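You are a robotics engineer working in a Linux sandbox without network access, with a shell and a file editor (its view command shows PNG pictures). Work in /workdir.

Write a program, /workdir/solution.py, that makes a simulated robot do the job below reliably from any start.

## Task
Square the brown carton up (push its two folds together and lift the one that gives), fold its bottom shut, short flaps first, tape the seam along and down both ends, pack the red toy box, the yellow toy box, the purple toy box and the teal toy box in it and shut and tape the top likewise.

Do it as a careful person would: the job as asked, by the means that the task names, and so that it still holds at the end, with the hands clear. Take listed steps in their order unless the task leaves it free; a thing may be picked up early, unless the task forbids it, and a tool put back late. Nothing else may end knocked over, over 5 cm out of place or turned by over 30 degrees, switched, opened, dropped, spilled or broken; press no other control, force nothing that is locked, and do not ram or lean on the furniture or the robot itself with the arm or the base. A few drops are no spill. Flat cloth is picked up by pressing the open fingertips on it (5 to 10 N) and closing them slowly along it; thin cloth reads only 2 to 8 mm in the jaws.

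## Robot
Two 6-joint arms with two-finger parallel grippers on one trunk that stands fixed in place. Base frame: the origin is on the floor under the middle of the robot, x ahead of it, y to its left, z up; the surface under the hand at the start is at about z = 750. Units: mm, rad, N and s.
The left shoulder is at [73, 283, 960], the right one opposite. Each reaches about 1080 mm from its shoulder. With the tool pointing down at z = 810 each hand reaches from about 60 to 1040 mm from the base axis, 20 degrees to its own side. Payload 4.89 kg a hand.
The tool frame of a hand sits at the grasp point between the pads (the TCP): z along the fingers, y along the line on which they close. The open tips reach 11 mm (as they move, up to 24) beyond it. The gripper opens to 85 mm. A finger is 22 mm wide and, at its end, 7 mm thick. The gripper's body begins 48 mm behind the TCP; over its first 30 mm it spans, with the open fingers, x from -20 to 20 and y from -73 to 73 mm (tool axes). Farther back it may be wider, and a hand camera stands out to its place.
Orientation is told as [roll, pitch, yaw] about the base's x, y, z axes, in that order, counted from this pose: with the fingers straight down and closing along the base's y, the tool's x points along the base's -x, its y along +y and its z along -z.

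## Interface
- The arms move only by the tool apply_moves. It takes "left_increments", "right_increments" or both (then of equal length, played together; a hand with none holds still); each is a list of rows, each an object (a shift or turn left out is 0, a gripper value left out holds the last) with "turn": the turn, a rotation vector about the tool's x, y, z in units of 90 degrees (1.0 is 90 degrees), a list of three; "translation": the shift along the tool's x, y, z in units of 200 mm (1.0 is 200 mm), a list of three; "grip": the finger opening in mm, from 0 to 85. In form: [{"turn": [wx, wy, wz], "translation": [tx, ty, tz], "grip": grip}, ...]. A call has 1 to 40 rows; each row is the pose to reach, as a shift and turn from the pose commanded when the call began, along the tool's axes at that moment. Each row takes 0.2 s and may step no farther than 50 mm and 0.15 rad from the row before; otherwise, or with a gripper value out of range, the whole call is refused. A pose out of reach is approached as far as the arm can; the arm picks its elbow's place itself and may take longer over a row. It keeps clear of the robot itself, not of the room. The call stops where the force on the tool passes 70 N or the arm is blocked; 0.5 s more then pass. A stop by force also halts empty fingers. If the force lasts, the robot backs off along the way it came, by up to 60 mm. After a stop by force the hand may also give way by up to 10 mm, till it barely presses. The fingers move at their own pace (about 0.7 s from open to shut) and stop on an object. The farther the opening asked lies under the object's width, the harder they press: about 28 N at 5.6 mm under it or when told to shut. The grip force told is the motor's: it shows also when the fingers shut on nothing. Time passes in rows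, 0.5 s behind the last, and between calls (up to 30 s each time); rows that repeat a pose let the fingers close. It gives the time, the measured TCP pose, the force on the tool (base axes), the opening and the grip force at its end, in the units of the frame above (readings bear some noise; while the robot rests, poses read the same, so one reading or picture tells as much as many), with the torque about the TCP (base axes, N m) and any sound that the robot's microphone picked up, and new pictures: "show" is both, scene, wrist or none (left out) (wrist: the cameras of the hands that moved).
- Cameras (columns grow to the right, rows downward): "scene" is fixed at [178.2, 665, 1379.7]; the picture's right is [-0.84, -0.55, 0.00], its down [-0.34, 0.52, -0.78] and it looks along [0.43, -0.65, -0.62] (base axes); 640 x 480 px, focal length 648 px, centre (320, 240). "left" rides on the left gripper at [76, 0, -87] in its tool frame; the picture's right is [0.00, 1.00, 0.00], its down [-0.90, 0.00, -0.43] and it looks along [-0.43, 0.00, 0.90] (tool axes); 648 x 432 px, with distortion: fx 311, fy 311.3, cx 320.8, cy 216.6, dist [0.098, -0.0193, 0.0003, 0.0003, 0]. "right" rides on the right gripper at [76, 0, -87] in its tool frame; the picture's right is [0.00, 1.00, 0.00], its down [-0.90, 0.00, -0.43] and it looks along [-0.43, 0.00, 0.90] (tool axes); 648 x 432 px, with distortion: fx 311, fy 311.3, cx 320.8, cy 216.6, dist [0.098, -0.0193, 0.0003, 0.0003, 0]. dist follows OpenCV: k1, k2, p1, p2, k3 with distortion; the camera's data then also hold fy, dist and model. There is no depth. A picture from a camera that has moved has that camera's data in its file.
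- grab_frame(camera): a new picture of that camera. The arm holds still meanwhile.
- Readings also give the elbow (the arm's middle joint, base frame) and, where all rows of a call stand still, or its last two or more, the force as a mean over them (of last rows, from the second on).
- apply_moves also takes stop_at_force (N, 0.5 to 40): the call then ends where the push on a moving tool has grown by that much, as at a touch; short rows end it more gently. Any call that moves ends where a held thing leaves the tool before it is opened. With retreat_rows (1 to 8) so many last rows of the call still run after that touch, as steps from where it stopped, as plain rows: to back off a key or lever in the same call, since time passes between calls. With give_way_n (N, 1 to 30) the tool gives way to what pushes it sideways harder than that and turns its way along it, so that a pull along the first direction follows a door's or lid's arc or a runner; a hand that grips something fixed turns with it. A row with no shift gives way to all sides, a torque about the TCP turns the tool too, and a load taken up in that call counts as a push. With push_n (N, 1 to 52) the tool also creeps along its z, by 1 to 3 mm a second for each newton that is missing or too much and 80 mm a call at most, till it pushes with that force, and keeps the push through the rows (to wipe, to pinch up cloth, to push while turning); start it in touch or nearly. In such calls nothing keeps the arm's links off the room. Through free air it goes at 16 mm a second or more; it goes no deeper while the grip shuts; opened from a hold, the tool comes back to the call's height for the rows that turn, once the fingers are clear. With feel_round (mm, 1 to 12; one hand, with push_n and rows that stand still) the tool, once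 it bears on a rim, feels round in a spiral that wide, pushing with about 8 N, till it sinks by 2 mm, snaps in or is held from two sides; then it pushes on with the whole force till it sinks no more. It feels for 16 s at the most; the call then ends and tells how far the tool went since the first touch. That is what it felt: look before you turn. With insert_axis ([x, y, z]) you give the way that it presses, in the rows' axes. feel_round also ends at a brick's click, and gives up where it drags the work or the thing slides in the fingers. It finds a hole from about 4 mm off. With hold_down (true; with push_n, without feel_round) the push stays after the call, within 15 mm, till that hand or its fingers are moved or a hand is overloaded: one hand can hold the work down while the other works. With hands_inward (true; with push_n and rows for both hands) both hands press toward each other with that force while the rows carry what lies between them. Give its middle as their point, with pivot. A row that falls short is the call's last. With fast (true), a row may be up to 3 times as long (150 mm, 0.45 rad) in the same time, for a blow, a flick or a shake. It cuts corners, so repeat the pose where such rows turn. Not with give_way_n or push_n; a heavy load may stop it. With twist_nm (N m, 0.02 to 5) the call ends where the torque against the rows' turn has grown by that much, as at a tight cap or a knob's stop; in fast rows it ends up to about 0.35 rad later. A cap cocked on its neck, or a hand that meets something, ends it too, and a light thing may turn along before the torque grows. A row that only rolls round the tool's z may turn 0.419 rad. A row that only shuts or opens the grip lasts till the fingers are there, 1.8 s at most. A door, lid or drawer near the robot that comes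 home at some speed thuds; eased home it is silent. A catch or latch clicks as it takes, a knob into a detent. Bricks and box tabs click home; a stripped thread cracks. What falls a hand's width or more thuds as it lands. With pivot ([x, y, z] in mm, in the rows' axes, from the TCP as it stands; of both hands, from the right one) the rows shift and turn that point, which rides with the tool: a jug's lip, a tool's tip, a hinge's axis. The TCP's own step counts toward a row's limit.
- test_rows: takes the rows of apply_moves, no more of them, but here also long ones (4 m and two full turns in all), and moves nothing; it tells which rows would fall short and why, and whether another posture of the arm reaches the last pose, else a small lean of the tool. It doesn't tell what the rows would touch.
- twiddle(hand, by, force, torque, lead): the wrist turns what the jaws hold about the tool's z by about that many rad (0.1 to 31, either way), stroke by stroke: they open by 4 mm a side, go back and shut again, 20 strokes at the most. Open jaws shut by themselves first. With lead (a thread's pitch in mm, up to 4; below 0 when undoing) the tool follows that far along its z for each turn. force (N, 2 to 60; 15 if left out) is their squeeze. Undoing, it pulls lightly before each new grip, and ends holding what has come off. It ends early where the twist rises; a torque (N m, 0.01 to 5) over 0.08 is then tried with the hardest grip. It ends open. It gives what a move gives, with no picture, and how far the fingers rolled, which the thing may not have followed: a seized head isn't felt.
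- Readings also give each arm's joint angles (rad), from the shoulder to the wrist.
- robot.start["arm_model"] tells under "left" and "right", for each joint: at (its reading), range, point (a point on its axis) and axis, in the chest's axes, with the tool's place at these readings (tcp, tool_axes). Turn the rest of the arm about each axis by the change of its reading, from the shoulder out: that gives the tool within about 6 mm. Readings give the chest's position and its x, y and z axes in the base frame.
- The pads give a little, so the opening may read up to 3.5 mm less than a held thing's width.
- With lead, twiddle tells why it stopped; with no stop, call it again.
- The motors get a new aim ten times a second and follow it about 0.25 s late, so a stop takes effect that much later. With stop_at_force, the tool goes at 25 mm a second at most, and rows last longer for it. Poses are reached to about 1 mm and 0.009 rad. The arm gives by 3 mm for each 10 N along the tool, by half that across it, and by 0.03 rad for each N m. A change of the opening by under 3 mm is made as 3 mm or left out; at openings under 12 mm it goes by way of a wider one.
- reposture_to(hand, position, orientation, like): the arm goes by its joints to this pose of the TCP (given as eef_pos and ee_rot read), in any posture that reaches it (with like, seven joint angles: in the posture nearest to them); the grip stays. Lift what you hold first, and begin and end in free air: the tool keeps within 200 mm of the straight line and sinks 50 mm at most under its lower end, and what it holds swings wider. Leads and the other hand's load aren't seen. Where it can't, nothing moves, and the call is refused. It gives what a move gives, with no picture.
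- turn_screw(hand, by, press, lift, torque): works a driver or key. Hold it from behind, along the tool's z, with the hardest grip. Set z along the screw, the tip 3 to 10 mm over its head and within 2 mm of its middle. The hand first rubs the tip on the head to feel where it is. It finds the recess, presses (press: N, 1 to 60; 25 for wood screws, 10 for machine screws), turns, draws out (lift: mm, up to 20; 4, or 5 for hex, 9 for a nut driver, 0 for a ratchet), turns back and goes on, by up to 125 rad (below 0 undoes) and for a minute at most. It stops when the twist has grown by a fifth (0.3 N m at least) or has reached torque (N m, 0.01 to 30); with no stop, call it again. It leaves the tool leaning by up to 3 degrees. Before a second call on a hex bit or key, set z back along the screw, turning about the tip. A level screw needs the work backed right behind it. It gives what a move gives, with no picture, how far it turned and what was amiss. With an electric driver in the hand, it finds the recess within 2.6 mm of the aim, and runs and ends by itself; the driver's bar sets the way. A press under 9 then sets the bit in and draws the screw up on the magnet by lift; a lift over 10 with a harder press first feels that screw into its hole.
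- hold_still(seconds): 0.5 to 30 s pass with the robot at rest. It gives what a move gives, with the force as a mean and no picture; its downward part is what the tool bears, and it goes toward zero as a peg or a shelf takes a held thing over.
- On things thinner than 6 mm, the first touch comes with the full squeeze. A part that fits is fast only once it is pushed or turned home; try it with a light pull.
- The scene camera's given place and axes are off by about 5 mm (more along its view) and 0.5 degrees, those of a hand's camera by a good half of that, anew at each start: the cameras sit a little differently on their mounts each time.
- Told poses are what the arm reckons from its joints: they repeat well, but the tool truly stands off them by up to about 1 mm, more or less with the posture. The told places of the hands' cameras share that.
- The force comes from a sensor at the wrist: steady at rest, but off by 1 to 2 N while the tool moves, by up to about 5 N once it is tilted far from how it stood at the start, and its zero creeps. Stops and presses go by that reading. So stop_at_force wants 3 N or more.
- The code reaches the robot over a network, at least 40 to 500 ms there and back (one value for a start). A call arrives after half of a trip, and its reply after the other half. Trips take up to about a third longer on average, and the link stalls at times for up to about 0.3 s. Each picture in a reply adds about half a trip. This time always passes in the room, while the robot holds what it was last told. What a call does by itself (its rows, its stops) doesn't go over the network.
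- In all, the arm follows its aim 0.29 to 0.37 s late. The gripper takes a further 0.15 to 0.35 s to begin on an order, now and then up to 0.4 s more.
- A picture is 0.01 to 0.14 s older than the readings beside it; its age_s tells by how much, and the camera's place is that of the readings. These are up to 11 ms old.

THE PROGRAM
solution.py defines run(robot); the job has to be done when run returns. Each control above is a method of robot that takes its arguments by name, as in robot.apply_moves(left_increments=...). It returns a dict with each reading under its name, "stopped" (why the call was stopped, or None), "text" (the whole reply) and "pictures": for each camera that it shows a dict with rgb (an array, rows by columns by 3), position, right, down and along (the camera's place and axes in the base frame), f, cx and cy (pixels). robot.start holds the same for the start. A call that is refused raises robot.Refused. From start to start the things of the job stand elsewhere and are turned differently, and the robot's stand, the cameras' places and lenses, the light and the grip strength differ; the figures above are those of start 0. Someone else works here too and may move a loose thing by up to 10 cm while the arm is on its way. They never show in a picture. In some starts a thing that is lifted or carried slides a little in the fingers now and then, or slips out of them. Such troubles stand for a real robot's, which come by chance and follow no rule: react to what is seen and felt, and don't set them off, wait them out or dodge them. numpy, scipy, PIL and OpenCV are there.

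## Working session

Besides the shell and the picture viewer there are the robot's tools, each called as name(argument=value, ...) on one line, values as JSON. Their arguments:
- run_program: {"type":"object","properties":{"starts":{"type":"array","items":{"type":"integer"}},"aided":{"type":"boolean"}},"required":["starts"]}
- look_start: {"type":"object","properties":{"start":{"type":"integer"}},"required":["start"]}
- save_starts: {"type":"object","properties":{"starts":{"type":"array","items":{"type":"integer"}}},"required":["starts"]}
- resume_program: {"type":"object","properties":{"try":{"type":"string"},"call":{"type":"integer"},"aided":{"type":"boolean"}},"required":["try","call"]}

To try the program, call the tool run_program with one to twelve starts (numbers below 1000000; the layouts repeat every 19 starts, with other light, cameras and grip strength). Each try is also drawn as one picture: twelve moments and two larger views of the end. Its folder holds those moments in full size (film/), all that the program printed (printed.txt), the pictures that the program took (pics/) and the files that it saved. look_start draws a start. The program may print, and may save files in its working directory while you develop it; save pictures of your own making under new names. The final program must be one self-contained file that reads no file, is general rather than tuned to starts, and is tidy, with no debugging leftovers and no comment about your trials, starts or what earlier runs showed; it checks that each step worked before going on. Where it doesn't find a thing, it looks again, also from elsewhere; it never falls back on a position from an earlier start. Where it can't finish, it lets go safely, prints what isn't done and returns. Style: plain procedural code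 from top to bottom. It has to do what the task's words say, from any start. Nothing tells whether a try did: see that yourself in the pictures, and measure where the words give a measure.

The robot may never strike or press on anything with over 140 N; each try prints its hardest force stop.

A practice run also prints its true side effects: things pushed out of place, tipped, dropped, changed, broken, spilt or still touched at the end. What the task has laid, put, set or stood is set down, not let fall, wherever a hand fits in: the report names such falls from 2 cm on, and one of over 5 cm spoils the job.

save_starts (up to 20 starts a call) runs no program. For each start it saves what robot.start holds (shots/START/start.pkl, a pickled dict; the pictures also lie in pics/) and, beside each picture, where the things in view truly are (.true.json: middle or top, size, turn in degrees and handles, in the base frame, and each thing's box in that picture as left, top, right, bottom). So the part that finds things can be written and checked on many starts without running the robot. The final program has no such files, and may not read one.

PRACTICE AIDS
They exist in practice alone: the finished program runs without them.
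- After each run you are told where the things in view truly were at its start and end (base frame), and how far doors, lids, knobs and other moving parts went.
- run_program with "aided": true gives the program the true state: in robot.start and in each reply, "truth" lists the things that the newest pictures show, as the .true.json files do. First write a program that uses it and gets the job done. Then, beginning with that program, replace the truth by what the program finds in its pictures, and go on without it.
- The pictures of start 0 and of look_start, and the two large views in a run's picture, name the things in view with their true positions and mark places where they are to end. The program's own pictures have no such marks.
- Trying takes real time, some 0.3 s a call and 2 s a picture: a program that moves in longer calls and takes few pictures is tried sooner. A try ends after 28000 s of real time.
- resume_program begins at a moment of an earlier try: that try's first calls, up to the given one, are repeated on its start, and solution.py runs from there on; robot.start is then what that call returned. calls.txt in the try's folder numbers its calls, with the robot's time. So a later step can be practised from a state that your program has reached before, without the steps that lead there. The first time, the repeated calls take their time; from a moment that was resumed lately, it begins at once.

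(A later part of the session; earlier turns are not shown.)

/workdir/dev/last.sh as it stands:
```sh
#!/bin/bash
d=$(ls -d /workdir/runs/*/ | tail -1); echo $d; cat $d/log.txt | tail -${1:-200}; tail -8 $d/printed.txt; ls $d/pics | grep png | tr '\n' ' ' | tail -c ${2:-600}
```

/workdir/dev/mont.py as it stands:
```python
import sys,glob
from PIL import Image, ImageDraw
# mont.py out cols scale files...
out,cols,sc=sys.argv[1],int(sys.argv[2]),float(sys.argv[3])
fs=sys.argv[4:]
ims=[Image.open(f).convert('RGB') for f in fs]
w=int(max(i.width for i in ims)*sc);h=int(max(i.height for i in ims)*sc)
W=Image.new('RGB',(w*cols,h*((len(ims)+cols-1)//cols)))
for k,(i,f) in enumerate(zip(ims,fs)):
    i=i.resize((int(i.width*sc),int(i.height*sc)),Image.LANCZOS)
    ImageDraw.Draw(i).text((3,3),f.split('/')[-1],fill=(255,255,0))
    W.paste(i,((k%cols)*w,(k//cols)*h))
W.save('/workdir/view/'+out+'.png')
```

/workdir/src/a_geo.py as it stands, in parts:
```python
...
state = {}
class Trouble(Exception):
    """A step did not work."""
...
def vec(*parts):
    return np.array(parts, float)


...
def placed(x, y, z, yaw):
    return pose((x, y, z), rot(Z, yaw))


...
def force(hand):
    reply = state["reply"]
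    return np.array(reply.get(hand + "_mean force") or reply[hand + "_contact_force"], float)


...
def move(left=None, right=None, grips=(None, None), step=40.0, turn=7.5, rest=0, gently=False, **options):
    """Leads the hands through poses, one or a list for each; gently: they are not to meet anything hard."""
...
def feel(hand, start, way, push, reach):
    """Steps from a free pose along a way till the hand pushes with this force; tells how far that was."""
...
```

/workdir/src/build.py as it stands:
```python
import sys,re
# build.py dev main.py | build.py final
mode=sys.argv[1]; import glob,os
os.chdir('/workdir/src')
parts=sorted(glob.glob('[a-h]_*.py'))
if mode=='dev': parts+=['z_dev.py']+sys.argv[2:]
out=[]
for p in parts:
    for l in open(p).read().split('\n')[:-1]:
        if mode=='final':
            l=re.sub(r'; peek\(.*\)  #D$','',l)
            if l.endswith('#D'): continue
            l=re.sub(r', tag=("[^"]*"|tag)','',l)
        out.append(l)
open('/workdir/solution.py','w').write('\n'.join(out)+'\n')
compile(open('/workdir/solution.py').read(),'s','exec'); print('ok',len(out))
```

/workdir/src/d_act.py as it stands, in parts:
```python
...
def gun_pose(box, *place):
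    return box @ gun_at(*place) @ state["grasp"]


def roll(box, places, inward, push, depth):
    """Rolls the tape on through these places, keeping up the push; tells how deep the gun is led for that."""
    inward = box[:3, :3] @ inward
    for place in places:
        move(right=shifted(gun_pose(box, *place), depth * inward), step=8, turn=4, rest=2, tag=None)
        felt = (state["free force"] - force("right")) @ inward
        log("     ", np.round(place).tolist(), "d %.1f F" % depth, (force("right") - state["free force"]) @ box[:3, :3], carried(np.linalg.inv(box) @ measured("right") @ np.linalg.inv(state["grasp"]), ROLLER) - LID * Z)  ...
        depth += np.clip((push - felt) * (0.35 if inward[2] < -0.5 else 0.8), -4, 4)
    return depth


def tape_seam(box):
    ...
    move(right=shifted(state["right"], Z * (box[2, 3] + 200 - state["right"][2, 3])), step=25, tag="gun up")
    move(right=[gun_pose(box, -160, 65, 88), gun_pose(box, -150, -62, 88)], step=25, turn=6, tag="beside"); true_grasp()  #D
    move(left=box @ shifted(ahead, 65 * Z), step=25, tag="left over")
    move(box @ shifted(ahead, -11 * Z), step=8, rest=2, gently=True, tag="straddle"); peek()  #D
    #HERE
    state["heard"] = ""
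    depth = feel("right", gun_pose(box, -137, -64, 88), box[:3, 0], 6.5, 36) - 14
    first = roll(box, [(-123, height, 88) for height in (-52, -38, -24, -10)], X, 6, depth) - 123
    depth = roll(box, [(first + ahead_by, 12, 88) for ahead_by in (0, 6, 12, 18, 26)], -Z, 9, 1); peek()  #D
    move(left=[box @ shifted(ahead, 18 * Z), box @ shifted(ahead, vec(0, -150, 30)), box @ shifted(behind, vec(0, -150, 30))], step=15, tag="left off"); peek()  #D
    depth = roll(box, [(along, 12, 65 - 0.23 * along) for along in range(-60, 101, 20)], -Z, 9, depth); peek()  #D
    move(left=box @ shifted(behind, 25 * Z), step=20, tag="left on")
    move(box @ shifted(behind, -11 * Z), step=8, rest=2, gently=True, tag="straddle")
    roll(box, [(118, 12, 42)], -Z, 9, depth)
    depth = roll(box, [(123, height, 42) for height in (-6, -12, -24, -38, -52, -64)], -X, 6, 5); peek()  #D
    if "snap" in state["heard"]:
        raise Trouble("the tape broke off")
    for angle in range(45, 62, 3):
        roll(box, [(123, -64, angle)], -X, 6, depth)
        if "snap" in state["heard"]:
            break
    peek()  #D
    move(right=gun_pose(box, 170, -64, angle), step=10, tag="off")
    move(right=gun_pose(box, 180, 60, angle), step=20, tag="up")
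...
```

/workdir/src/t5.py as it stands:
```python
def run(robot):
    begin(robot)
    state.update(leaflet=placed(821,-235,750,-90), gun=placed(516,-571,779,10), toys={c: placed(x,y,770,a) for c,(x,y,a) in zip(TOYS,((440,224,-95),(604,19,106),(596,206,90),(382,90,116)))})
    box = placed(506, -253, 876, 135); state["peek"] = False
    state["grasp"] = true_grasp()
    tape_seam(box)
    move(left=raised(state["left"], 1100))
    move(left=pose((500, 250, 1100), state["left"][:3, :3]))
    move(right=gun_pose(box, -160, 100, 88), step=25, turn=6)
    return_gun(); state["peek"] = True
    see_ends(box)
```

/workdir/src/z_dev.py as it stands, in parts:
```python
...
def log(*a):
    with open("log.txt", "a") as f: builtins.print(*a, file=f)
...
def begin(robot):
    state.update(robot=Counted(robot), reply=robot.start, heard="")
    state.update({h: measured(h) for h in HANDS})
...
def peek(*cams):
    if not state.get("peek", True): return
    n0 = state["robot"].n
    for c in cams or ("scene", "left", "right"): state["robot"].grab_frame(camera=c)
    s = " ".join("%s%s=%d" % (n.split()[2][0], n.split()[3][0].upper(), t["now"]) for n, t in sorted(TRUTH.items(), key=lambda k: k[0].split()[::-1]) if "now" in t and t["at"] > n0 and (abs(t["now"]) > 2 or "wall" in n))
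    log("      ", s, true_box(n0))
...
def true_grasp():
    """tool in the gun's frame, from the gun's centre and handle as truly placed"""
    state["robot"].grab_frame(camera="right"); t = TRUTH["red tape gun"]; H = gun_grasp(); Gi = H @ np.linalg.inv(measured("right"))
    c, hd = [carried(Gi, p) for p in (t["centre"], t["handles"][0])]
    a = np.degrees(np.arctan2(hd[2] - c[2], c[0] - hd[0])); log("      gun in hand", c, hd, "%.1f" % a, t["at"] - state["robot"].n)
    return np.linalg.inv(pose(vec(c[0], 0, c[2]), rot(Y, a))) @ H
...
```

View /workdir/view/a.png

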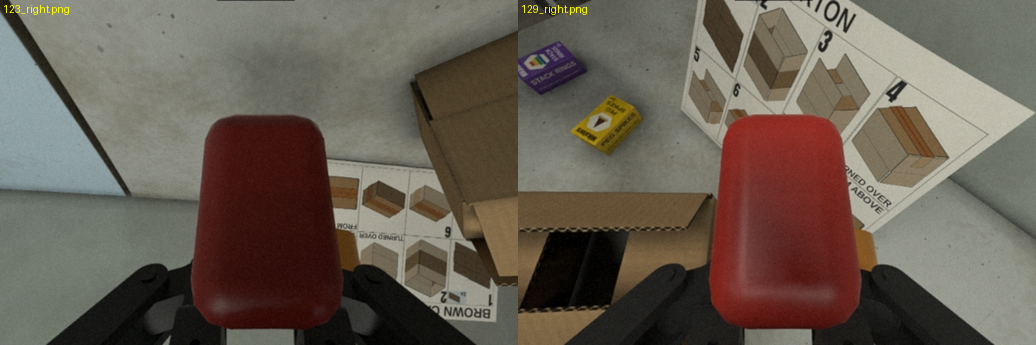

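```bash
cd /workdir/src; python3 - <<'E'
s=open('d_act.py').read()
s=s.replace('''    depth = roll(box, [(first + ahead_by, 12, 88) for ahead_by in (0, 6, 12, 18, 26)], -Z, 9, 1); peek()  #D
''','''    move(right=[gun_pose(box, first, 4, 88), gun_pose(box, first - 5, 24, 88)], step=8, tag="corner")
    depth = feel("right", gun_pose(box, -100, 24, 88), -Z, 10, 24) - 12; peek()  #D
''').replace("for along in range(-60, 101, 20)], -Z, 9","for along in range(-80, 101, 20)], -Z, 9")
s=s.replace('''        depth += np.clip((push - felt) * (0.35''','''        if felt < 1:
            raise Trouble("the roller lost touch with the carton")
        depth += np.clip((push - felt) * (0.35''')
s=s.replace('''    roll(box, [(118, 12, 42)], -Z, 9, depth)
    depth = roll(box, [(123, height, 42) for height in (-6, -12, -24, -38, -52, -64)], -X, 6, 5); peek()  #D
''','''    move(right=[gun_pose(box, 110, 12 - depth, 42), gun_pose(box, 120, 12 - depth, 42), gun_pose(box, 120, -8, 42)], step=6, rest=2, tag="corner")
    depth = roll(box, [(123, height, 42) for height in (-10, -14, -26, -39, -52, -64)], -X, 6, 5); peek()  #D
''')
open('d_act.py','w').write(s)
E
python3 build.py dev t5.py
```

```text
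ok 961
```

resume_program(try="047_start1", call=94, aided=true)

```text
start 1: the program crashed; ended at 305 s after 50 calls; force stops 0; side effects: toy carton back bottom is still touched; carton gun is still touched; picture: runs/053_start1/film.png
truly, at the start (base frame, mm): brown carton middle [487.0, -160.0, 752.0], turned -90.0 degrees; red toy box middle [440.0, 224.0, 770.0], turned -95.0 degrees; brown carton inside top [442.0, -160.0, 828.0], turned -90.0 degrees; yellow toy box middle [604.0, 19.0, 770.0], turned 106.0 degrees; purple toy box middle [596.0, 206.0, 770.0], turned 90.0 degrees; teal toy box middle [382.0, 90.0, 770.0], turned 116.0 degrees; leaflet middle [821.0, -235.0, 883.0], turned -90.0 degrees; brown carton back top flap middle [576.0, -310.0, 761.0], turned to 0.0 degrees (shut 90.0, open 0.0); brown carton back wall middle [487.0, -310.0, 761.0], turned to 178.0 degrees (shut 90.0, open 0.0); brown carton front top flap middle [576.0, -160.0, 752.0], turned to 0.0 degrees (shut 90.0, open 0.0); brown carton left top flap middle [572.0, -125.0, 758.0], turned to 0.0 degrees (shut 90.0, open 0.0); brown carton back bottom flap middle [398.0, -310.0, 761.0], turned to 0.0 degrees (shut 90.0, open 0.0); brown carton left wall middle [487.0, -125.0, 758.0], turned to 2.0 degrees (shut 90.0, open 0.0); red tape gun middle [516.0, -571.0, 779.0], turned 10.0 degrees; brown carton front bottom flap middle [398.0, -160.0, 752.0], turned to 0.0 degrees (shut 90.0, open 0.0); brown carton left bottom flap middle [402.0, -125.0, 758.0], turned to 0.0 degrees (shut 90.0, open 0.0)
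truly, at the end (base frame, mm): brown carton middle [452.0, -307.0, 876.0], turned -45.0 degrees; red toy box middle [440.0, 224.0, 770.0], turned -95.0 degrees; brown carton inside top [506.0, -253.0, 921.0], turned -45.0 degrees; yellow toy box middle [604.0, 19.0, 770.0], turned 106.0 degrees; purple toy box middle [596.0, 206.0, 770.0], turned 90.0 degrees; teal toy box middle [382.0, 90.0, 770.0], turned 116.0 degrees; brown carton right bottom flap middle [557.0, -305.0, 923.0], turned to 89.9 degrees (shut 90.0, open 0.0); brown carton back bottom flap middle [533.0, -225.0, 927.0], turned to 90.2 degrees (shut 90.0, open 0.0); brown carton front bottom flap middle [479.0, -281.0, 927.0], turned to 89.9 degrees (shut 90.0, open 0.0); red tape gun middle [363.0, -112.0, 1036.0], turned -48.0 degrees; brown carton right wall middle [585.0, -332.0, 876.0], turned to 90.5 degrees (shut 90.0, open 0.0); brown carton back wall middle [560.0, -198.0, 876.0], turned to 89.5 degrees (shut 90.0, open 0.0); brown carton left bottom flap middle [454.0, -200.0, 923.0], turned to 89.9 degrees (shut 90.0, open 0.0); brown carton left wall middle [427.0, -173.0, 876.0], turned to 90.5 degrees (shut 90.0, open 0.0); brown carton back top flap middle [559.0, -198.0, 788.0], turned to 0.8 degrees (shut 90.0, open 0.0); brown carton front top flap middle [452.0, -307.0, 788.0], turned to 0.2 degrees (shut 90.0, open 0.0)
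truly, parts that move: brown carton back top flap turns from 90 (shut) to 0 (open) degrees: 0 at the start, 0 to 0.8 on the way, 0.8 at the end; brown carton back wall turns from 90 (shut) to 0 (open) degrees: 178 at the start, 89.5 to 178 on the way, 89.5 at the end; brown carton front top flap turns from 90 (shut) to 0 (open) degrees: 0 at the start, 0 to 0.5 on the way, 0.2 at the end; brown carton left top flap turns from 90 (shut) to 0 (open) degrees: 0 at the start, 0 to 0 on the way, 0 at the end; brown carton back bottom flap turns from 90 (shut) to 0 (open) degrees: 0 at the start, 0 to 90.3 on the way, 90.2 at the end; brown carton left wall turns from 90 (shut) to 0 (open) degrees: 2 at the start, 2 to 90.5 on the way, 90.5 at the end; brown carton front bottom flap turns from 90 (shut) to 0 (open) degrees: 0 at the start, 0 to 90.3 on the way, 89.9 at the end; brown carton left bottom flap turns from 90 (shut) to 0 (open) degrees: 0 at the start, 0 to 90 on the way, 89.9 at the end
Traceback (most recent call last):
  File "solution.py", line 956, in run
    tape_seam(box)
    ~~~~~~~~~^^^^^
  File "solution.py", line 739, in tape_seam
    depth = roll(box, [(123, height, 42) for height in (-10, -14, -26, -39, -52, -64)], -X, 6, 5); peek()  #D
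  File "solution.py", line 715, in roll
    raise Trouble("the roller lost touch with the carton")
<run_path>.Trouble: the roller lost touch with the carton
```

```bash
cd /workdir; dev/last.sh | cut -c1-150;  d=$(ls -d runs/*/ | tail -1); python3 dev/mont.py a 2 0.8 $(ls $d/pics/*.png | tail -n 2)
```

```text
/workdir/runs/053_start1/
      gun in hand [ 1.4  0.4 -6.7] [-91.2 -17.8   4.1] 6.7 0
#2 t207 left waits | L 601,-67,1014 F-0.4,-0.8,0.8 w85
#3 t209 gun up | R 451,-600,1076 F-0.5,0.5,-4.1 w22
#5 t217 beside | R 632,-375,1077 F-1.5,-0.1,-4.5 w22
      gun in hand [ 2.2  0.7 -7.4] [-90.9 -17.    3.1] 6.5 0
#7 t220 left over | L 458,-209,1009 F-0.3,-0.7,0.6 w85
#8 t225 straddle | L 459,-209,942 e9/0.9 F0.4,-2.5,15.5 w87
#9 t226 free | R 623,-366,1075 F-1.4,-0.2,-4.8 w22
      felt 6.2 at 27.7
      [-123, -52, 88] d 13.7 F [-5.5  0.  -0.8] [-119.7    0.2  -52.3]
#23 t248 None | R 604,-347,1102 e1/2.4 F2.3,-4.0,-5.6 w22 TXT heard: rip
      [-123, -38, 88] d 14.1 F [-5.3  0.  -0.8] [-118.8   -0.1  -38.4]
#24 t250 None | R 603,-347,1116 e2/2.3 F2.3,-4.0,-5.4 w22 TXT heard: rip
      [-123, -24, 88] d 14.7 F [-5.3  0.1 -0.7] [-118.1    0.   -24.4]
#25 t251 None | R 602,-346,1130 e1/2.5 F2.6,-4.5,-5.6 w23 TXT heard: rip
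      [-123, -10, 88] d 15.2 F [-5.9  0.3 -0.8] [-117.4   -0.2  -10.2]
#26 t253 corner | R 605,-349,1163 F-1.9,-0.3,-5.3 w22 TXT heard: rip
#27 t255 free | R 597,-339,1163 F-1.5,-0.4,-5.0 w22
      felt 9.6 at 12.9
#33 t264 left off | L 468,-198,964 F-0.5,-1.0,0.2 w85 STOP row 4 (left hand): the held thing left the tool; [sync]
#34 t269 left off | L 653,-164,974 F-0.3,-1.5,0.3 w85
#35 t271 None | R 570,-314,1155 e3/0.7 F-0.8,-0.7,6.7 w22 TXT heard: rip
      [-80.0, 12.0, 83.0] d 0.9 F [-0.7 -0.3 11.7] [-82.4  -0.8  14.2]
#36 t274 None | R 544,-288,1155 e2/0.6 F-0.8,-0.6,3.5 w22 TXT heard: rip
      [-60.0, 12.0, 79.0] d -0.0 F [-0.7 -0.4  8.5] [-61.3  -0.7  14.2]
#37 t276 None | R 518,-262,1153 e2/0.9 F-0.9,-0.7,3.7 w22 TXT heard: rip
      [-40.0, 12.0, 74.0] d 0.2 F [-0.7 -0.2  8.7] [-43.7  -0.8  14.1]
#38 t278 None | R 492,-236,1150 e2/0.9 F-0.7,-0.1,2.5 w22 TXT heard: rip
      [-20.0, 12.0, 70.0] d 0.3 F [-0.4 -0.8  7.5] [-22.3  -1.   13.5]
#39 t281 None | R 466,-211,1145 e2/0.9 F-1.2,-0.1,3.1 w22 TXT heard: rip
      [0.0, 12.0, 65.0] d 0.8 F [-0.  -0.4  8. ] [-2.7 -0.7 13.4]
#40 t283 None | R 441,-185,1139 e1/1.1 F-1.0,-0.3,2.3 w22 TXT heard: rip
      [20.0, 12.0, 60.0] d 1.1 F [-0.3 -0.4  7.3] [16.  -0.4 13.1]
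#41 t285 None | R 416,-160,1132 e2/1.2 F-0.7,-0.5,3.8 w22 TXT heard: rip
      [40.0, 12.0, 56.0] d 1.7 F [-0.7 -0.5  8.8] [35.5  0.2 12.9]
#42 t287 None | R 390,-135,1123 e1/1.4 F-1.2,-0.0,2.3 w22 TXT heard: rip
      [60.0, 12.0, 51.0] d 1.8 F [-0.  -0.5  7.3] [55.6  0.3 12.6]
#43 t290 None | R 366,-110,1113 e1/1.3 F-1.0,-0.0,2.2 w22 TXT heard: rip
      [80.0, 12.0, 47.0] d 2.4 F [-0.1 -0.6  7.2] [76.   0.3 12.5]
#44 t292 None | R 342,-86,1102 e1/1.5 F-1.1,0.2,2.6 w22 TXT heard: rip
      [100.0, 12.0, 42.0] d 3.0 F [ 0.2 -0.7  7.6] [96.2  0.1 12.1]
#45 t295 left on | L 547,-270,969 F-0.1,-1.4,0.0 w85
#46 t298 straddle | L 547,-271,943 e10/0.2 F-1.9,-0.5,18.0 w86
#47 t300 corner | R 323,-68,1094 e10/1.8 F-12.7,13.4,22.4 w22
      [123, -10, 42] d 5.0 F [17.5 -1.7 27. ] [120.5  -3.2   1.1]
      [123, -14, 42] d 1.0 F [16.4 -1.7 27.5] [122.9  -3.5  -1.2]
      [123, -26, 42] d -3.0 F [ 0.8 -1.   0.8] [126.2  -0.6 -27.8]
  File "solution.py", line 956, in run
    tape_seam(box)
    ~~~~~~~~~^^^^^
  File "solution.py", line 739, in tape_seam
    depth = roll(box, [(123, height, 42) for height in (-10, -14, -26, -39, -52, -64)], -X, 6, 5); peek()  #D
  File "solution.py", line 715, in roll
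    raise Trouble("the roller lost touch with the carton")
<run_path>.Trouble: the roller lost touch with the carton
122_right.png 123_right.png 129_right.png 
```

View /workdir/view/a.png

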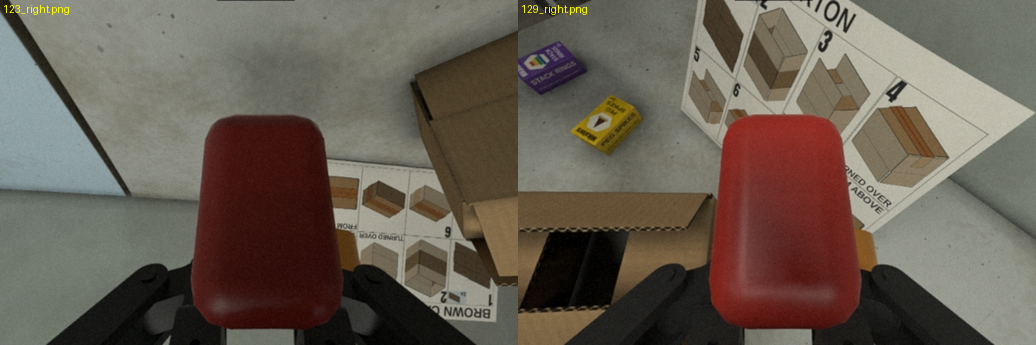

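```bash
cd /workdir/src; python3 - <<'E'
s=open('d_act.py').read()
s=s.replace('''    move(right=[gun_pose(box, 110, 12 - depth, 42), gun_pose(box, 120, 12 - depth, 42), gun_pose(box, 120, -8, 42)], step=6, rest=2, tag="corner")
    depth = roll(box, [(123, height, 42) for height in (-10, -14, -26, -39, -52, -64)], -X, 6, 5); peek()  #D
''','''    move(right=[gun_pose(box, 112, 12 - depth, 42), gun_pose(box, 136, 14 - depth, 42)], step=6, tag="corner")
    depth = feel("right", gun_pose(box, 136, -12, 42), -box[:3, 0], 6.5, 32) - 13
    depth = roll(box, [(123, height, 42) for height in (-25, -38, -51, -64)], -X, 6, depth); peek()  #D
''')
open('d_act.py','w').write(s)
E
python3 build.py dev t5.py
```

```text
ok 962
```

resume_program(try="047_start1", call=94, aided=true)

```text
start 1: the program crashed; ended at 332 s after 67 calls; force stops 0; side effects: toy carton back bottom is still touched; carton gun is still touched; picture: runs/054_start1/film.png
truly, at the start (base frame, mm): brown carton middle [487.0, -160.0, 752.0], turned -90.0 degrees; red toy box middle [440.0, 224.0, 770.0], turned -95.0 degrees; brown carton inside top [442.0, -160.0, 828.0], turned -90.0 degrees; yellow toy box middle [604.0, 19.0, 770.0], turned 106.0 degrees; purple toy box middle [596.0, 206.0, 770.0], turned 90.0 degrees; teal toy box middle [382.0, 90.0, 770.0], turned 116.0 degrees; leaflet middle [821.0, -235.0, 883.0], turned -90.0 degrees; brown carton back top flap middle [576.0, -310.0, 761.0], turned to 0.0 degrees (shut 90.0, open 0.0); brown carton back wall middle [487.0, -310.0, 761.0], turned to 178.0 degrees (shut 90.0, open 0.0); brown carton front top flap middle [576.0, -160.0, 752.0], turned to 0.0 degrees (shut 90.0, open 0.0); brown carton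 left top flap middle [572.0, -125.0, 758.0], turned to 0.0 degrees (shut 90.0, open 0.0); brown carton back bottom flap middle [398.0, -310.0, 761.0], turned to 0.0 degrees (shut 90.0, open 0.0); brown carton left wall middle [487.0, -125.0, 758.0], turned to 2.0 degrees (shut 90.0, open 0.0); red tape gun middle [516.0, -571.0, 779.0], turned 10.0 degrees; brown carton front bottom flap middle [398.0, -160.0, 752.0], turned to 0.0 degrees (shut 90.0, open 0.0); brown carton left bottom flap middle [402.0, -125.0, 758.0], turned to 0.0 degrees (shut 90.0, open 0.0)
truly, at the end (base frame, mm): brown carton middle [455.0, -309.0, 876.0], turned -45.0 degrees; red toy box middle [440.0, 224.0, 770.0], turned -95.0 degrees; brown carton inside top [510.0, -255.0, 921.0], turned -45.0 degrees; yellow toy box middle [604.0, 19.0, 770.0], turned 106.0 degrees; purple toy box middle [596.0, 206.0, 770.0], turned 90.0 degrees; teal toy box middle [382.0, 90.0, 770.0], turned 116.0 degrees; brown carton right bottom flap middle [561.0, -307.0, 923.0], turned to 90.0 degrees (shut 90.0, open 0.0); brown carton back bottom flap middle [536.0, -227.0, 927.0], turned to 90.3 degrees (shut 90.0, open 0.0); brown carton front bottom flap middle [482.0, -282.0, 927.0], turned to 89.8 degrees (shut 90.0, open 0.0); brown carton back wall middle [563.0, -200.0, 876.0], turned to 89.5 degrees (shut 90.0, open 0.0); brown carton right wall middle [588.0, -333.0, 876.0], turned to 90.5 degrees (shut 90.0, open 0.0); red tape gun middle [372.0, -124.0, 990.0], turned -48.0 degrees; brown carton left bottom flap middle [457.0, -202.0, 923.0], turned to 90.0 degrees (shut 90.0, open 0.0); brown carton left wall middle [430.0, -175.0, 876.0], turned to 90.5 degrees (shut 90.0, open 0.0);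 brown carton back top flap middle [562.0, -200.0, 788.0], turned to 1.4 degrees (shut 90.0, open 0.0); brown carton front top flap middle [455.0, -309.0, 788.0], turned to -0.3 degrees (shut 90.0, open 0.0)
truly, parts that move: brown carton back top flap turns from 90 (shut) to 0 (open) degrees: 0 at the start, 0 to 1.4 on the way, 1.4 at the end; brown carton back wall turns from 90 (shut) to 0 (open) degrees: 178 at the start, 89.5 to 178 on the way, 89.5 at the end; brown carton front top flap turns from 90 (shut) to 0 (open) degrees: 0 at the start, -0.3 to 0.5 on the way, -0.3 at the end; brown carton left top flap turns from 90 (shut) to 0 (open) degrees: 0 at the start, 0 to 0 on the way, 0 at the end; brown carton back bottom flap turns from 90 (shut) to 0 (open) degrees: 0 at the start, 0 to 90.3 on the way, 90.3 at the end; brown carton left wall turns from 90 (shut) to 0 (open) degrees: 2 at the start, 2 to 90.5 on the way, 90.5 at the end; brown carton front bottom flap turns from 90 (shut) to 0 (open) degrees: 0 at the start, 0 to 90.3 on the way, 89.8 at the end; brown carton left bottom flap turns from 90 (shut) to 0 (open) degrees: 0 at the start, 0 to 90 on the way, 90 at the end
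Traceback (most recent call last):
  File "solution.py", line 957, in run
    tape_seam(box)
    ~~~~~~~~~^^^^^
  File "solution.py", line 742, in tape_seam
    raise Trouble("the tape broke off")
<run_path>.Trouble: the tape broke off
```

```bash
cd /workdir; dev/last.sh 45 | cut -c1-150;  d=$(ls -d runs/*/ | tail -1); python3 dev/mont.py a 2 0.8 $(ls $d/pics/*.png | tail -n 2)
```

```text
/workdir/runs/054_start1/
      felt 6.2 at 27.8
      [-123, -52, 88] d 13.8 F [-5.7  0.  -1. ] [-119.     0.7  -53.1]
#23 t248 None | R 603,-347,1101 e1/2.3 F2.5,-3.9,-5.6 w22 TXT heard: rip
      [-123, -38, 88] d 14.1 F [-5.3 -0.1 -0.9] [-118.4    0.9  -38.6]
#24 t250 None | R 603,-347,1115 e1/2.3 F2.2,-4.2,-5.3 w23 TXT heard: rip
      [-123, -24, 88] d 14.6 F [-5.3  0.3 -0.6] [-117.9    0.8  -24.7]
#25 t252 None | R 602,-346,1130 e1/2.3 F2.5,-4.3,-5.4 w23 TXT heard: rip
      [-123, -10, 88] d 15.2 F [-5.7  0.2 -0.7] [-117.     1.   -10.4]
#26 t253 corner | R 605,-349,1163 F-1.8,-0.4,-5.1 w22 TXT heard: rip
#27 t255 free | R 597,-339,1163 F-1.6,-0.3,-5.0 w22
      felt 10.6 at 9.7
#33 t264 left off | L 468,-199,964 F-0.5,-0.9,0.5 w85 STOP row 4 (left hand): the held thing left the tool; [sync]
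#34 t269 left off | L 653,-164,974 F0.1,-1.4,-0.2 w85
#35 t271 None | R 570,-314,1159 e4/0.6 F-0.8,-1.2,8.1 w22 TXT heard: rip
      [-80.0, 12.0, 83.0] d -2.3 F [-1.2  0.  13. ] [-81.6  -0.7  18.1]
#36 t274 None | R 545,-288,1158 e2/0.8 F-0.9,-0.9,2.9 w22 TXT heard: rip
      [-60.0, 12.0, 79.0] d -3.7 F [-0.8 -0.   7.9] [-63.1  -1.   17.8]
#37 t276 None | R 518,-262,1157 e2/0.8 F-0.7,-0.5,3.1 w22 TXT heard: rip
      [-40.0, 12.0, 74.0] d -3.3 F [-0.7 -0.4  8. ] [-42.4  -0.9  17.7]
#38 t278 None | R 492,-236,1154 e2/0.8 F-1.2,-0.4,2.6 w22 TXT heard: rip
      [-20.0, 12.0, 70.0] d -3.0 F [-0.3 -0.2  7.6] [-22.3  -0.7  17.5]
#39 t281 None | R 467,-210,1148 e1/1.0 F-1.1,-0.5,2.5 w22 TXT heard: rip
      [0.0, 12.0, 65.0] d -2.5 F [-0.4 -0.2  7.5] [-3.4 -1.  16.9]
#40 t283 None | R 441,-184,1143 e2/0.9 F-1.0,0.0,2.9 w22 TXT heard: rip
      [20.0, 12.0, 60.0] d -1.9 F [-0.1 -0.6  7.8] [17.3  0.1 16.5]
#41 t285 None | R 415,-159,1135 e1/1.1 F-0.7,-0.2,2.6 w22 TXT heard: rip
      [40.0, 12.0, 56.0] d -1.5 F [-0.5 -0.7  7.6] [36.7  0.3 15.9]
#42 t288 None | R 391,-134,1126 e0/1.3 F-1.2,-0.1,2.2 w22 TXT heard: rip
      [60.0, 12.0, 51.0] d -1.0 F [-0.  -0.4  7.2] [55.9 -0.2 15.6]
#43 t290 None | R 367,-110,1116 e0/1.3 F-1.0,-0.1,2.4 w22 TXT heard: rip
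      [80.0, 12.0, 47.0] d -0.4 F [-0.2 -0.5  7.4] [76.3 -0.  15. ]
#44 t292 None | R 343,-87,1106 e1/1.1 F-1.2,0.5,1.8 w22 TXT heard: rip
      [100.0, 12.0, 42.0] d 0.2 F [ 0.4 -0.8  6.7] [96.5  0.  14.8]
#45 t295 left on | L 547,-270,969 F0.1,-1.5,-0.1 w85
#46 t298 straddle | L 547,-271,943 e10/0.5 F-1.7,-0.8,18.2 w86
#47 t300 corner | R 318,-60,1105 F-1.4,1.0,-4.8 w22 TXT heard: rip
#48 t302 free | R 318,-60,1081 F-1.5,0.8,-4.3 w22
#52 t309 None | R 326,-68,1080 e2/1.1 F-4.5,4.0,-3.9 w22 TXT heard: rip
#63 t325 None | R 335,-77,1081 e2/1.6 F-6.9,6.2,-1.1 w24 TXT heard: snap
      felt 7.6 at 26.0
      [123, -25, 42] d 13.0 F [16.6  0.7 21. ] [116.7  -3.  -19. ]
#65 t329 None | R 333,-75,1054 e1/0.9 F-4.2,3.5,-3.7 w24 TXT heard: rip, snap
      [123, -38, 42] d 9.0 F [3.8 0.  0.6] [116.8  -1.8 -40.9]
      [123, -51, 42] d 10.8 F [6.4 0.  2.1] [117.1  -2.  -54.2]
      [123, -64, 42] d 10.4 F [10.4 -0.3  4.9] [117.4  -3.9 -64.9]
  File "solution.py", line 957, in run
    tape_seam(box)
    ~~~~~~~~~^^^^^
  File "solution.py", line 742, in tape_seam
    raise Trouble("the tape broke off")
<run_path>.Trouble: the tape broke off
122_right.png 123_right.png 129_right.png 
```

View /workdir/view/a.png

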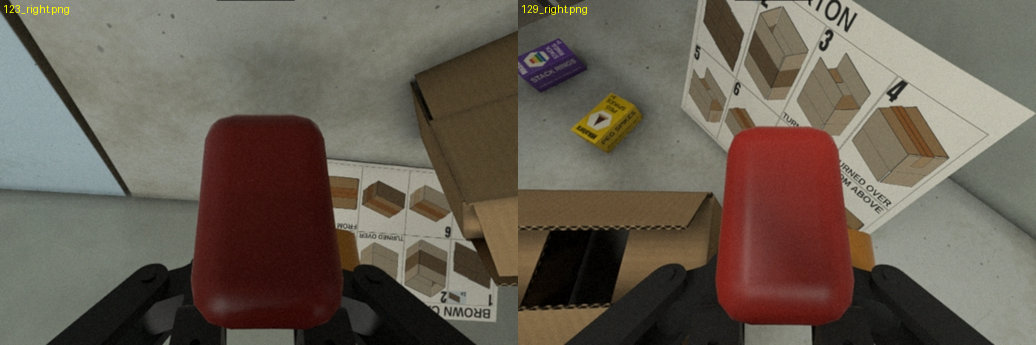

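```bash
cd /workdir/src; sed -n 1,400p ../runs/054_start1/calls.txt | sed -n '125,132p'; cat > t5.py <<'E'
def run(robot):
    begin(robot)
    box = placed(506, -253, 876, 135); state["peek"] = False
    state["grasp"] = true_grasp()
    state["free force"] = vec(-1.45, -0.1, -4.75)
    depth = -2.3
    depth = roll(box, [(-90, 12, 80), (-85, 12, 70), (-80, 12, 60), (-75, 12, 50), (-70, 12, 45)], -Z, 5, depth)
    for along in range(-64, 100, 6):
        push = np.interp(along, (-64, 100), (4.0, 0.5))
        move(right=gun_pose(box, along, 12 - depth, 45), step=8, rest=4, tag=None)
        felt = (force("right") - vec(-1.45, 0.8, -4.15))[2]
        log(along, "%.1f %.1f" % (push, felt), "rip" if "rip" in state["reply"]["text"] else "")
        depth += 0.5 * (push - felt)
    move(right=gun_pose(box, 110, 60, 45), rest=6, tag="free")
    state["peek"] = True; peek("left")
E
python3 build.py dev t5.py
```

```text
125 261.1 s apply_moves
126 262.7 s apply_moves
127 264.5 s apply_moves
128 269.0 s apply_moves
129 271.3 s apply_moves
130 273.6 s apply_moves
131 276.0 s apply_moves
132 278.3 s apply_moves
ok 966
```

resume_program(try="054_start1", call=128, aided=true)

```text
start 1: the program crashed; ended at 269 s after 1 calls; force stops 0; side effects: toy carton front bottom is still touched; picture: runs/055_start1/film.png
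truly, at the start (base frame, mm): brown carton middle [487.0, -160.0, 752.0], turned -90.0 degrees; red toy box middle [440.0, 224.0, 770.0], turned -95.0 degrees; brown carton inside top [442.0, -160.0, 828.0], turned -90.0 degrees; yellow toy box middle [604.0, 19.0, 770.0], turned 106.0 degrees; purple toy box middle [596.0, 206.0, 770.0], turned 90.0 degrees; teal toy box middle [382.0, 90.0, 770.0], turned 116.0 degrees; leaflet middle [821.0, -235.0, 883.0], turned -90.0 degrees; brown carton back top flap middle [576.0, -310.0, 761.0], turned to 0.0 degrees (shut 90.0, open 0.0); brown carton back wall middle [487.0, -310.0, 761.0], turned to 178.0 degrees (shut 90.0, open 0.0); brown carton front top flap middle [576.0, -160.0, 752.0], turned to 0.0 degrees (shut 90.0, open 0.0); brown carton left top flap middle [572.0, -125.0, 758.0], turned to 0.0 degrees (shut 90.0, open 0.0); brown carton back bottom flap middle [398.0, -310.0, 761.0], turned to 0.0 degrees (shut 90.0, open 0.0); brown carton left wall middle [487.0, -125.0, 758.0], turned to 2.0 degrees (shut 90.0, open 0.0); red tape gun middle [516.0, -571.0, 779.0], turned 10.0 degrees; brown carton front bottom flap middle [398.0, -160.0, 752.0], turned to 0.0 degrees (shut 90.0, open 0.0); brown carton left bottom flap middle [402.0, -125.0, 758.0], turned to 0.0 degrees (shut 90.0, open 0.0)
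truly, at the end (base frame, mm): brown carton middle [557.0, -216.0, 877.0], turned -98.0 degrees; red toy box middle [440.0, 224.0, 770.0], turned -95.0 degrees; brown carton inside top [633.0, -227.0, 921.0], turned -98.0 degrees; yellow toy box middle [604.0, 19.0, 770.0], turned 106.0 degrees; purple toy box middle [596.0, 206.0, 770.0], turned 90.0 degrees; teal toy box middle [382.0, 90.0, 770.0], turned 116.0 degrees; brown carton left bottom flap middle [643.0, -154.0, 925.0], turned to 87.1 degrees (shut 90.0, open 0.0); brown carton back bottom flap middle [679.0, -233.0, 951.0], turned to 51.6 degrees (shut 90.0, open 0.0); brown carton front bottom flap middle [587.0, -220.0, 950.0], turned to 52.5 degrees (shut 90.0, open 0.0); brown carton left wall middle [648.0, -116.0, 877.0], turned to 89.9 degrees (shut 90.0, open 0.0); brown carton back wall middle [709.0, -237.0, 876.0], turned to 90.1 degrees (shut 90.0, open 0.0); brown carton right bottom flap middle [623.0, -300.0, 925.0], turned to 87.1 degrees (shut 90.0, open 0.0); brown carton left top flap middle [648.0, -116.0, 792.0], turned to 0.0 degrees (shut 90.0, open 0.0); brown carton right wall middle [618.0, -337.0, 877.0], turned to 89.9 degrees (shut 90.0, open 0.0); brown carton front top flap middle [557.0, -216.0, 788.0], turned to 0.4 degrees (shut 90.0, open 0.0); leaflet middle [821.0, -235.0, 883.0], turned -90.0 degrees
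truly, parts that move: brown carton back top flap turns from 90 (shut) to 0 (open) degrees: 0 at the start, 0 to 0.8 on the way, 0.8 at the end; brown carton back wall turns from 90 (shut) to 0 (open) degrees: 178 at the start, 89.8 to 178 on the way, 90.1 at the end; brown carton front top flap turns from 90 (shut) to 0 (open) degrees: 0 at the start, 0 to 0.5 on the way, 0.4 at the end; brown carton left top flap turns from 90 (shut) to 0 (open) degrees: 0 at the start, 0 to 0 on the way, 0 at the end; brown carton back bottom flap turns from 90 (shut) to 0 (open) degrees: 0 at the start, 0 to 90 on the way, 51.6 at the end; brown carton left wall turns from 90 (shut) to 0 (open) degrees: 2 at the start, 2 to 90.2 on the way, 89.9 at the end; brown carton front bottom flap turns from 90 (shut) to 0 (open) degrees: 0 at the start, 0 to 90 on the way, 52.5 at the end; brown carton left bottom flap turns from 90 (shut) to 0 (open) degrees: 0 at the start, 0 to 89.7 on the way, 87.1 at the end
Traceback (most recent call last):
  File "solution.py", line 955, in run
    state["grasp"] = true_grasp()
                     ~~~~~~~~~~^^
  File "solution.py", line 924, in true_grasp
    state["robot"].grab_frame(camera="right"); t = TRUTH["red tape gun"]; H = gun_grasp(); Gi = H @ np.linalg.inv(measured("right"))
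                                                   ~~~~~^^^^^^^^^^^^^^^^
KeyError: 'red tape gun'
```

```bash
cd /workdir; dev/last.sh 65 | grep -v None | cut -c1-150;  d=$(ls -d runs/*/ | tail -1); python3 dev/mont.py a 2 0.8 $(ls $d/pics/*.png | tail -n 1)
```

```text
/workdir/runs/055_start1/
  File "solution.py", line 955, in run
    state["grasp"] = true_grasp()
                     ~~~~~~~~~~^^
  File "solution.py", line 924, in true_grasp
    state["robot"].grab_frame(camera="right"); t = TRUTH["red tape gun"]; H = gun_grasp(); Gi = H @ np.linalg.inv(measured("right"))
                                                   ~~~~~^^^^^^^^^^^^^^^^
KeyError: 'red tape gun'
163_right.png cat: /workdir/runs/055_start1//log.txt: No such file or directory
```

View /workdir/view/a.png

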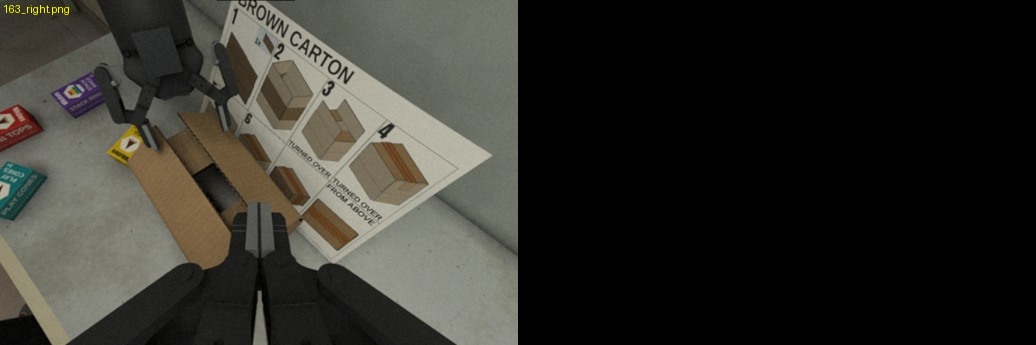

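```bash
cd /workdir; ls runs/055_start1/film; python3 dev/mont.py a 4 0.5 runs/055_start1/film/*.png
```

```text
00_200s.png
01_215s.png
02_215s.png
03_227s.png
04_227s.png
05_239s.png
06_239s.png
07_252s.png
08_252s.png
09_269s.png
10_269s.png
11_269s.png
```

View /workdir/view/a.png

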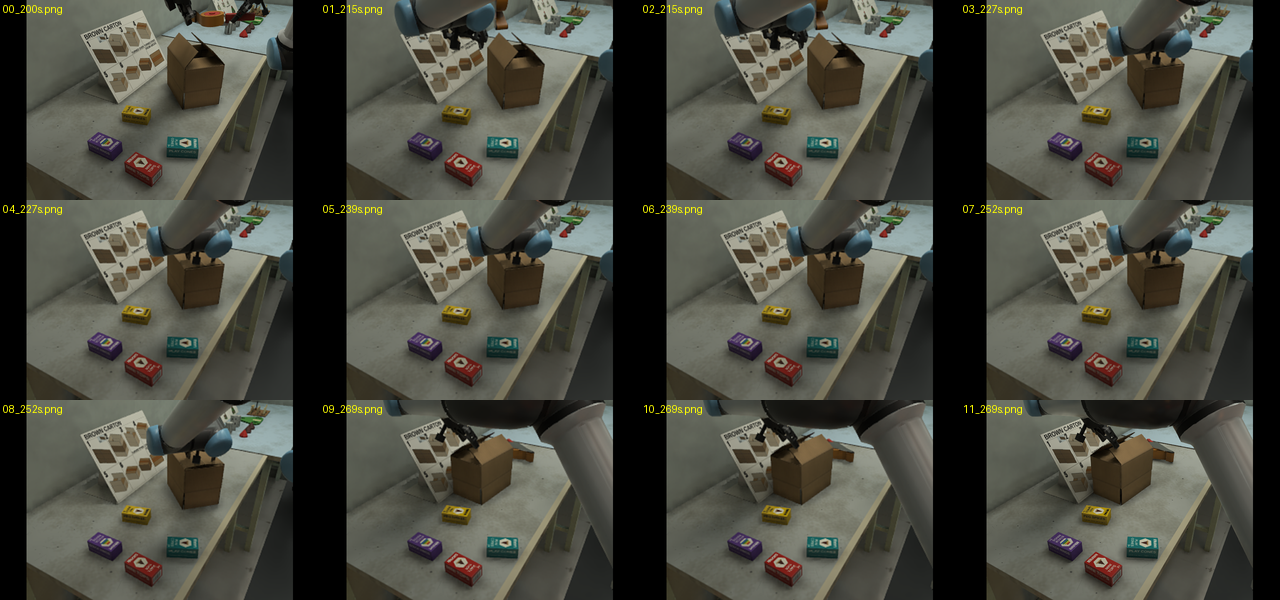

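```bash
cd /workdir/src; sed -i 's/(-90, 12, 80), (-85, 12, 70), (-80, 12, 60), (-75, 12, 50), (-70, 12, 45)/(-78, 12, 76), (-76, 12, 68), (-74, 12, 60), (-72, 12, 52), (-70, 12, 45)/' t5.py; python3 build.py dev t5.py
```

```text
ok 966
```

resume_program(try="054_start1", call=129, aided=true)

```text
start 1: the program crashed; ended at 272 s after 1 calls; force stops 0; side effects: toy carton front bottom is still touched; picture: runs/056_start1/film.png
truly, at the start (base frame, mm): brown carton middle [487.0, -160.0, 752.0], turned -90.0 degrees; red toy box middle [440.0, 224.0, 770.0], turned -95.0 degrees; brown carton inside top [442.0, -160.0, 828.0], turned -90.0 degrees; yellow toy box middle [604.0, 19.0, 770.0], turned 106.0 degrees; purple toy box middle [596.0, 206.0, 770.0], turned 90.0 degrees; teal toy box middle [382.0, 90.0, 770.0], turned 116.0 degrees; leaflet middle [821.0, -235.0, 883.0], turned -90.0 degrees; brown carton back top flap middle [576.0, -310.0, 761.0], turned to 0.0 degrees (shut 90.0, open 0.0); brown carton back wall middle [487.0, -310.0, 761.0], turned to 178.0 degrees (shut 90.0, open 0.0); brown carton front top flap middle [576.0, -160.0, 752.0], turned to 0.0 degrees (shut 90.0, open 0.0); brown carton left top flap middle [572.0, -125.0, 758.0], turned to 0.0 degrees (shut 90.0, open 0.0); brown carton back bottom flap middle [398.0, -310.0, 761.0], turned to 0.0 degrees (shut 90.0, open 0.0); brown carton left wall middle [487.0, -125.0, 758.0], turned to 2.0 degrees (shut 90.0, open 0.0); red tape gun middle [516.0, -571.0, 779.0], turned 10.0 degrees; brown carton front bottom flap middle [398.0, -160.0, 752.0], turned to 0.0 degrees (shut 90.0, open 0.0); brown carton left bottom flap middle [402.0,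 -125.0, 758.0], turned to 0.0 degrees (shut 90.0, open 0.0)
truly, at the end (base frame, mm): brown carton middle [557.0, -216.0, 876.0], turned -98.0 degrees; red toy box middle [440.0, 224.0, 770.0], turned -95.0 degrees; brown carton inside top [633.0, -227.0, 921.0], turned -98.0 degrees; yellow toy box middle [604.0, 19.0, 770.0], turned 106.0 degrees; purple toy box middle [596.0, 206.0, 770.0], turned 90.0 degrees; teal toy box middle [382.0, 90.0, 770.0], turned 116.0 degrees; brown carton left bottom flap middle [643.0, -154.0, 925.0], turned to 87.2 degrees (shut 90.0, open 0.0); brown carton back bottom flap middle [679.0, -233.0, 951.0], turned to 51.6 degrees (shut 90.0, open 0.0); brown carton front bottom flap middle [587.0, -220.0, 950.0], turned to 52.6 degrees (shut 90.0, open 0.0); brown carton left wall middle [648.0, -116.0, 876.0], turned to 89.9 degrees (shut 90.0, open 0.0); brown carton back wall middle [709.0, -237.0, 876.0], turned to 90.1 degrees (shut 90.0, open 0.0); brown carton right bottom flap middle [622.0, -300.0, 925.0], turned to 87.1 degrees (shut 90.0, open 0.0); brown carton left top flap middle [648.0, -116.0, 792.0], turned to 0.0 degrees (shut 90.0, open 0.0); brown carton right wall middle [617.0, -337.0, 876.0], turned to 89.9 degrees (shut 90.0, open 0.0); brown carton back top flap middle [708.0, -237.0, 788.0], turned to 0.8 degrees (shut 90.0, open 0.0); brown carton front top flap middle [557.0, -216.0, 788.0], turned to 0.4 degrees (shut 90.0, open 0.0)
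truly, parts that move: brown carton back top flap turns from 90 (shut) to 0 (open) degrees: 0 at the start, 0 to 0.8 on the way, 0.8 at the end; brown carton back wall turns from 90 (shut) to 0 (open) degrees: 178 at the start, 90.1 to 178 on the way, 90.1 at the end; brown carton front top flap turns from 90 (shut) to 0 (open) degrees: 0 at the start, 0 to 0.4 on the way, 0.4 at the end; brown carton left top flap turns from 90 (shut) to 0 (open) degrees: 0 at the start, 0 to 0 on the way, 0 at the end; brown carton back bottom flap turns from 90 (shut) to 0 (open) degrees: 0 at the start, 0 to 51.6 on the way, 51.6 at the end; brown carton left wall turns from 90 (shut) to 0 (open) degrees: 2 at the start, 2 to 89.9 on the way, 89.9 at the end; brown carton front bottom flap turns from 90 (shut) to 0 (open) degrees: 0 at the start, 0 to 52.6 on the way, 52.6 at the end; brown carton left bottom flap turns from 90 (shut) to 0 (open) degrees: 0 at the start, 0 to 87.2 on the way, 87.2 at the end
Traceback (most recent call last):
  File "solution.py", line 955, in run
    state["grasp"] = true_grasp()
                     ~~~~~~~~~~^^
  File "solution.py", line 924, in true_grasp
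    state["robot"].grab_frame(camera="right"); t = TRUTH["red tape gun"]; H = gun_grasp(); Gi = H @ np.linalg.inv(measured("right"))
                                                   ~~~~~^^^^^^^^^^^^^^^^
KeyError: 'red tape gun'
```

```bash
cd /workdir; dev/last.sh 65 | grep -v None | cut -c1-150;  d=$(ls -d runs/*/ | tail -1); python3 dev/mont.py a 1 0.8 $(ls $d/pics/*.png | tail -n 1)
```

```text
/workdir/runs/056_start1/
  File "solution.py", line 955, in run
    state["grasp"] = true_grasp()
                     ~~~~~~~~~~^^
  File "solution.py", line 924, in true_grasp
    state["robot"].grab_frame(camera="right"); t = TRUTH["red tape gun"]; H = gun_grasp(); Gi = H @ np.linalg.inv(measured("right"))
                                                   ~~~~~^^^^^^^^^^^^^^^^
KeyError: 'red tape gun'
164_right.png cat: /workdir/runs/056_start1//log.txt: No such file or directory
```

View /workdir/view/a.png

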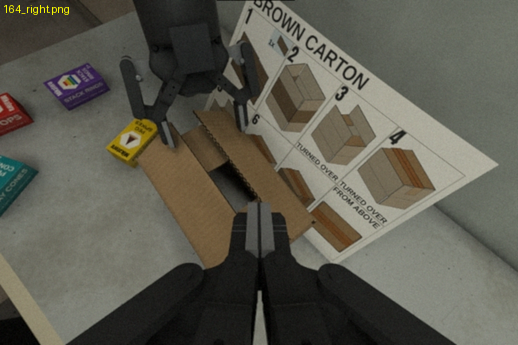

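resume_program(try="053_start1", call=129, aided=true)

```text
start 1: the program ran to its end; ended at 339 s after 36 calls; force stops 0; side effects: carton gun is still touched; picture: runs/057_start1/film.png
truly, at the start (base frame, mm): brown carton middle [487.0, -160.0, 752.0], turned -90.0 degrees; red toy box middle [440.0, 224.0, 770.0], turned -95.0 degrees; brown carton inside top [442.0, -160.0, 828.0], turned -90.0 degrees; yellow toy box middle [604.0, 19.0, 770.0], turned 106.0 degrees; purple toy box middle [596.0, 206.0, 770.0], turned 90.0 degrees; teal toy box middle [382.0, 90.0, 770.0], turned 116.0 degrees; leaflet middle [821.0, -235.0, 883.0], turned -90.0 degrees; brown carton back top flap middle [576.0, -310.0, 761.0], turned to 0.0 degrees (shut 90.0, open 0.0); brown carton back wall middle [487.0, -310.0, 761.0], turned to 178.0 degrees (shut 90.0, open 0.0); brown carton front top flap middle [576.0, -160.0, 752.0], turned to 0.0 degrees (shut 90.0, open 0.0); brown carton left top flap middle [572.0, -125.0, 758.0], turned to 0.0 degrees (shut 90.0, open 0.0); brown carton back bottom flap middle [398.0, -310.0, 761.0], turned to 0.0 degrees (shut 90.0, open 0.0); brown carton left wall middle [487.0, -125.0, 758.0], turned to 2.0 degrees (shut 90.0, open 0.0); red tape gun middle [516.0, -571.0, 779.0], turned 10.0 degrees; brown carton front bottom flap middle [398.0, -160.0, 752.0], turned to 0.0 degrees (shut 90.0, open 0.0); brown carton left bottom flap middle [402.0, -125.0, 758.0], turned to 0.0 degrees (shut 90.0, open 0.0)
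truly, at the end (base frame, mm): brown carton middle [451.0, -307.0, 876.0], turned -45.0 degrees; red toy box middle [440.0, 224.0, 770.0], turned -95.0 degrees; brown carton inside top [506.0, -253.0, 921.0], turned -45.0 degrees; yellow toy box middle [604.0, 19.0, 770.0], turned 106.0 degrees; purple toy box middle [596.0, 206.0, 770.0], turned 90.0 degrees; teal toy box middle [382.0, 90.0, 770.0], turned 116.0 degrees; red tape gun middle [384.0, -131.0, 1121.0], turned -46.0 degrees; brown carton back wall middle [559.0, -198.0, 876.0], turned to 89.5 degrees (shut 90.0, open 0.0); brown carton back bottom flap middle [532.0, -225.0, 927.0], turned to 89.7 degrees (shut 90.0, open 0.0); brown carton right wall middle [584.0, -332.0, 876.0], turned to 90.5 degrees (shut 90.0, open 0.0); brown carton left bottom flap middle [454.0, -200.0, 923.0], turned to 89.7 degrees (shut 90.0, open 0.0); brown carton back top flap middle [559.0, -198.0, 788.0], turned to 0.6 degrees (shut 90.0, open 0.0); brown carton front bottom flap middle [478.0, -280.0, 927.0], turned to 89.7 degrees (shut 90.0, open 0.0); leaflet middle [821.0, -235.0, 883.0], turned -90.0 degrees; brown carton left wall middle [426.0, -173.0, 876.0], turned to 90.5 degrees (shut 90.0, open 0.0); brown carton right top flap middle [584.0, -332.0, 792.0], turned to -0.0 degrees (shut 90.0, open 0.0)
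truly, parts that move: brown carton back top flap turns from 90 (shut) to 0 (open) degrees: 0 at the start, 0 to 0.7 on the way, 0.6 at the end; brown carton back wall turns from 90 (shut) to 0 (open) degrees: 178 at the start, 89.5 to 178 on the way, 89.5 at the end; brown carton front top flap turns from 90 (shut) to 0 (open) degrees: 0 at the start, 0 to 0.5 on the way, 0.5 at the end; brown carton left top flap turns from 90 (shut) to 0 (open) degrees: 0 at the start, 0 to 0 on the way, 0 at the end; brown carton back bottom flap turns from 90 (shut) to 0 (open) degrees: 0 at the start, 0 to 90.3 on the way, 89.7 at the end; brown carton left wall turns from 90 (shut) to 0 (open) degrees: 2 at the start, 2 to 90.5 on the way, 90.5 at the end; brown carton front bottom flap turns from 90 (shut) to 0 (open) degrees: 0 at the start, 0 to 90.3 on the way, 89.7 at the end; brown carton left bottom flap turns from 90 (shut) to 0 (open) degrees: 0 at the start, 0 to 90 on the way, 89.7 at the end
```

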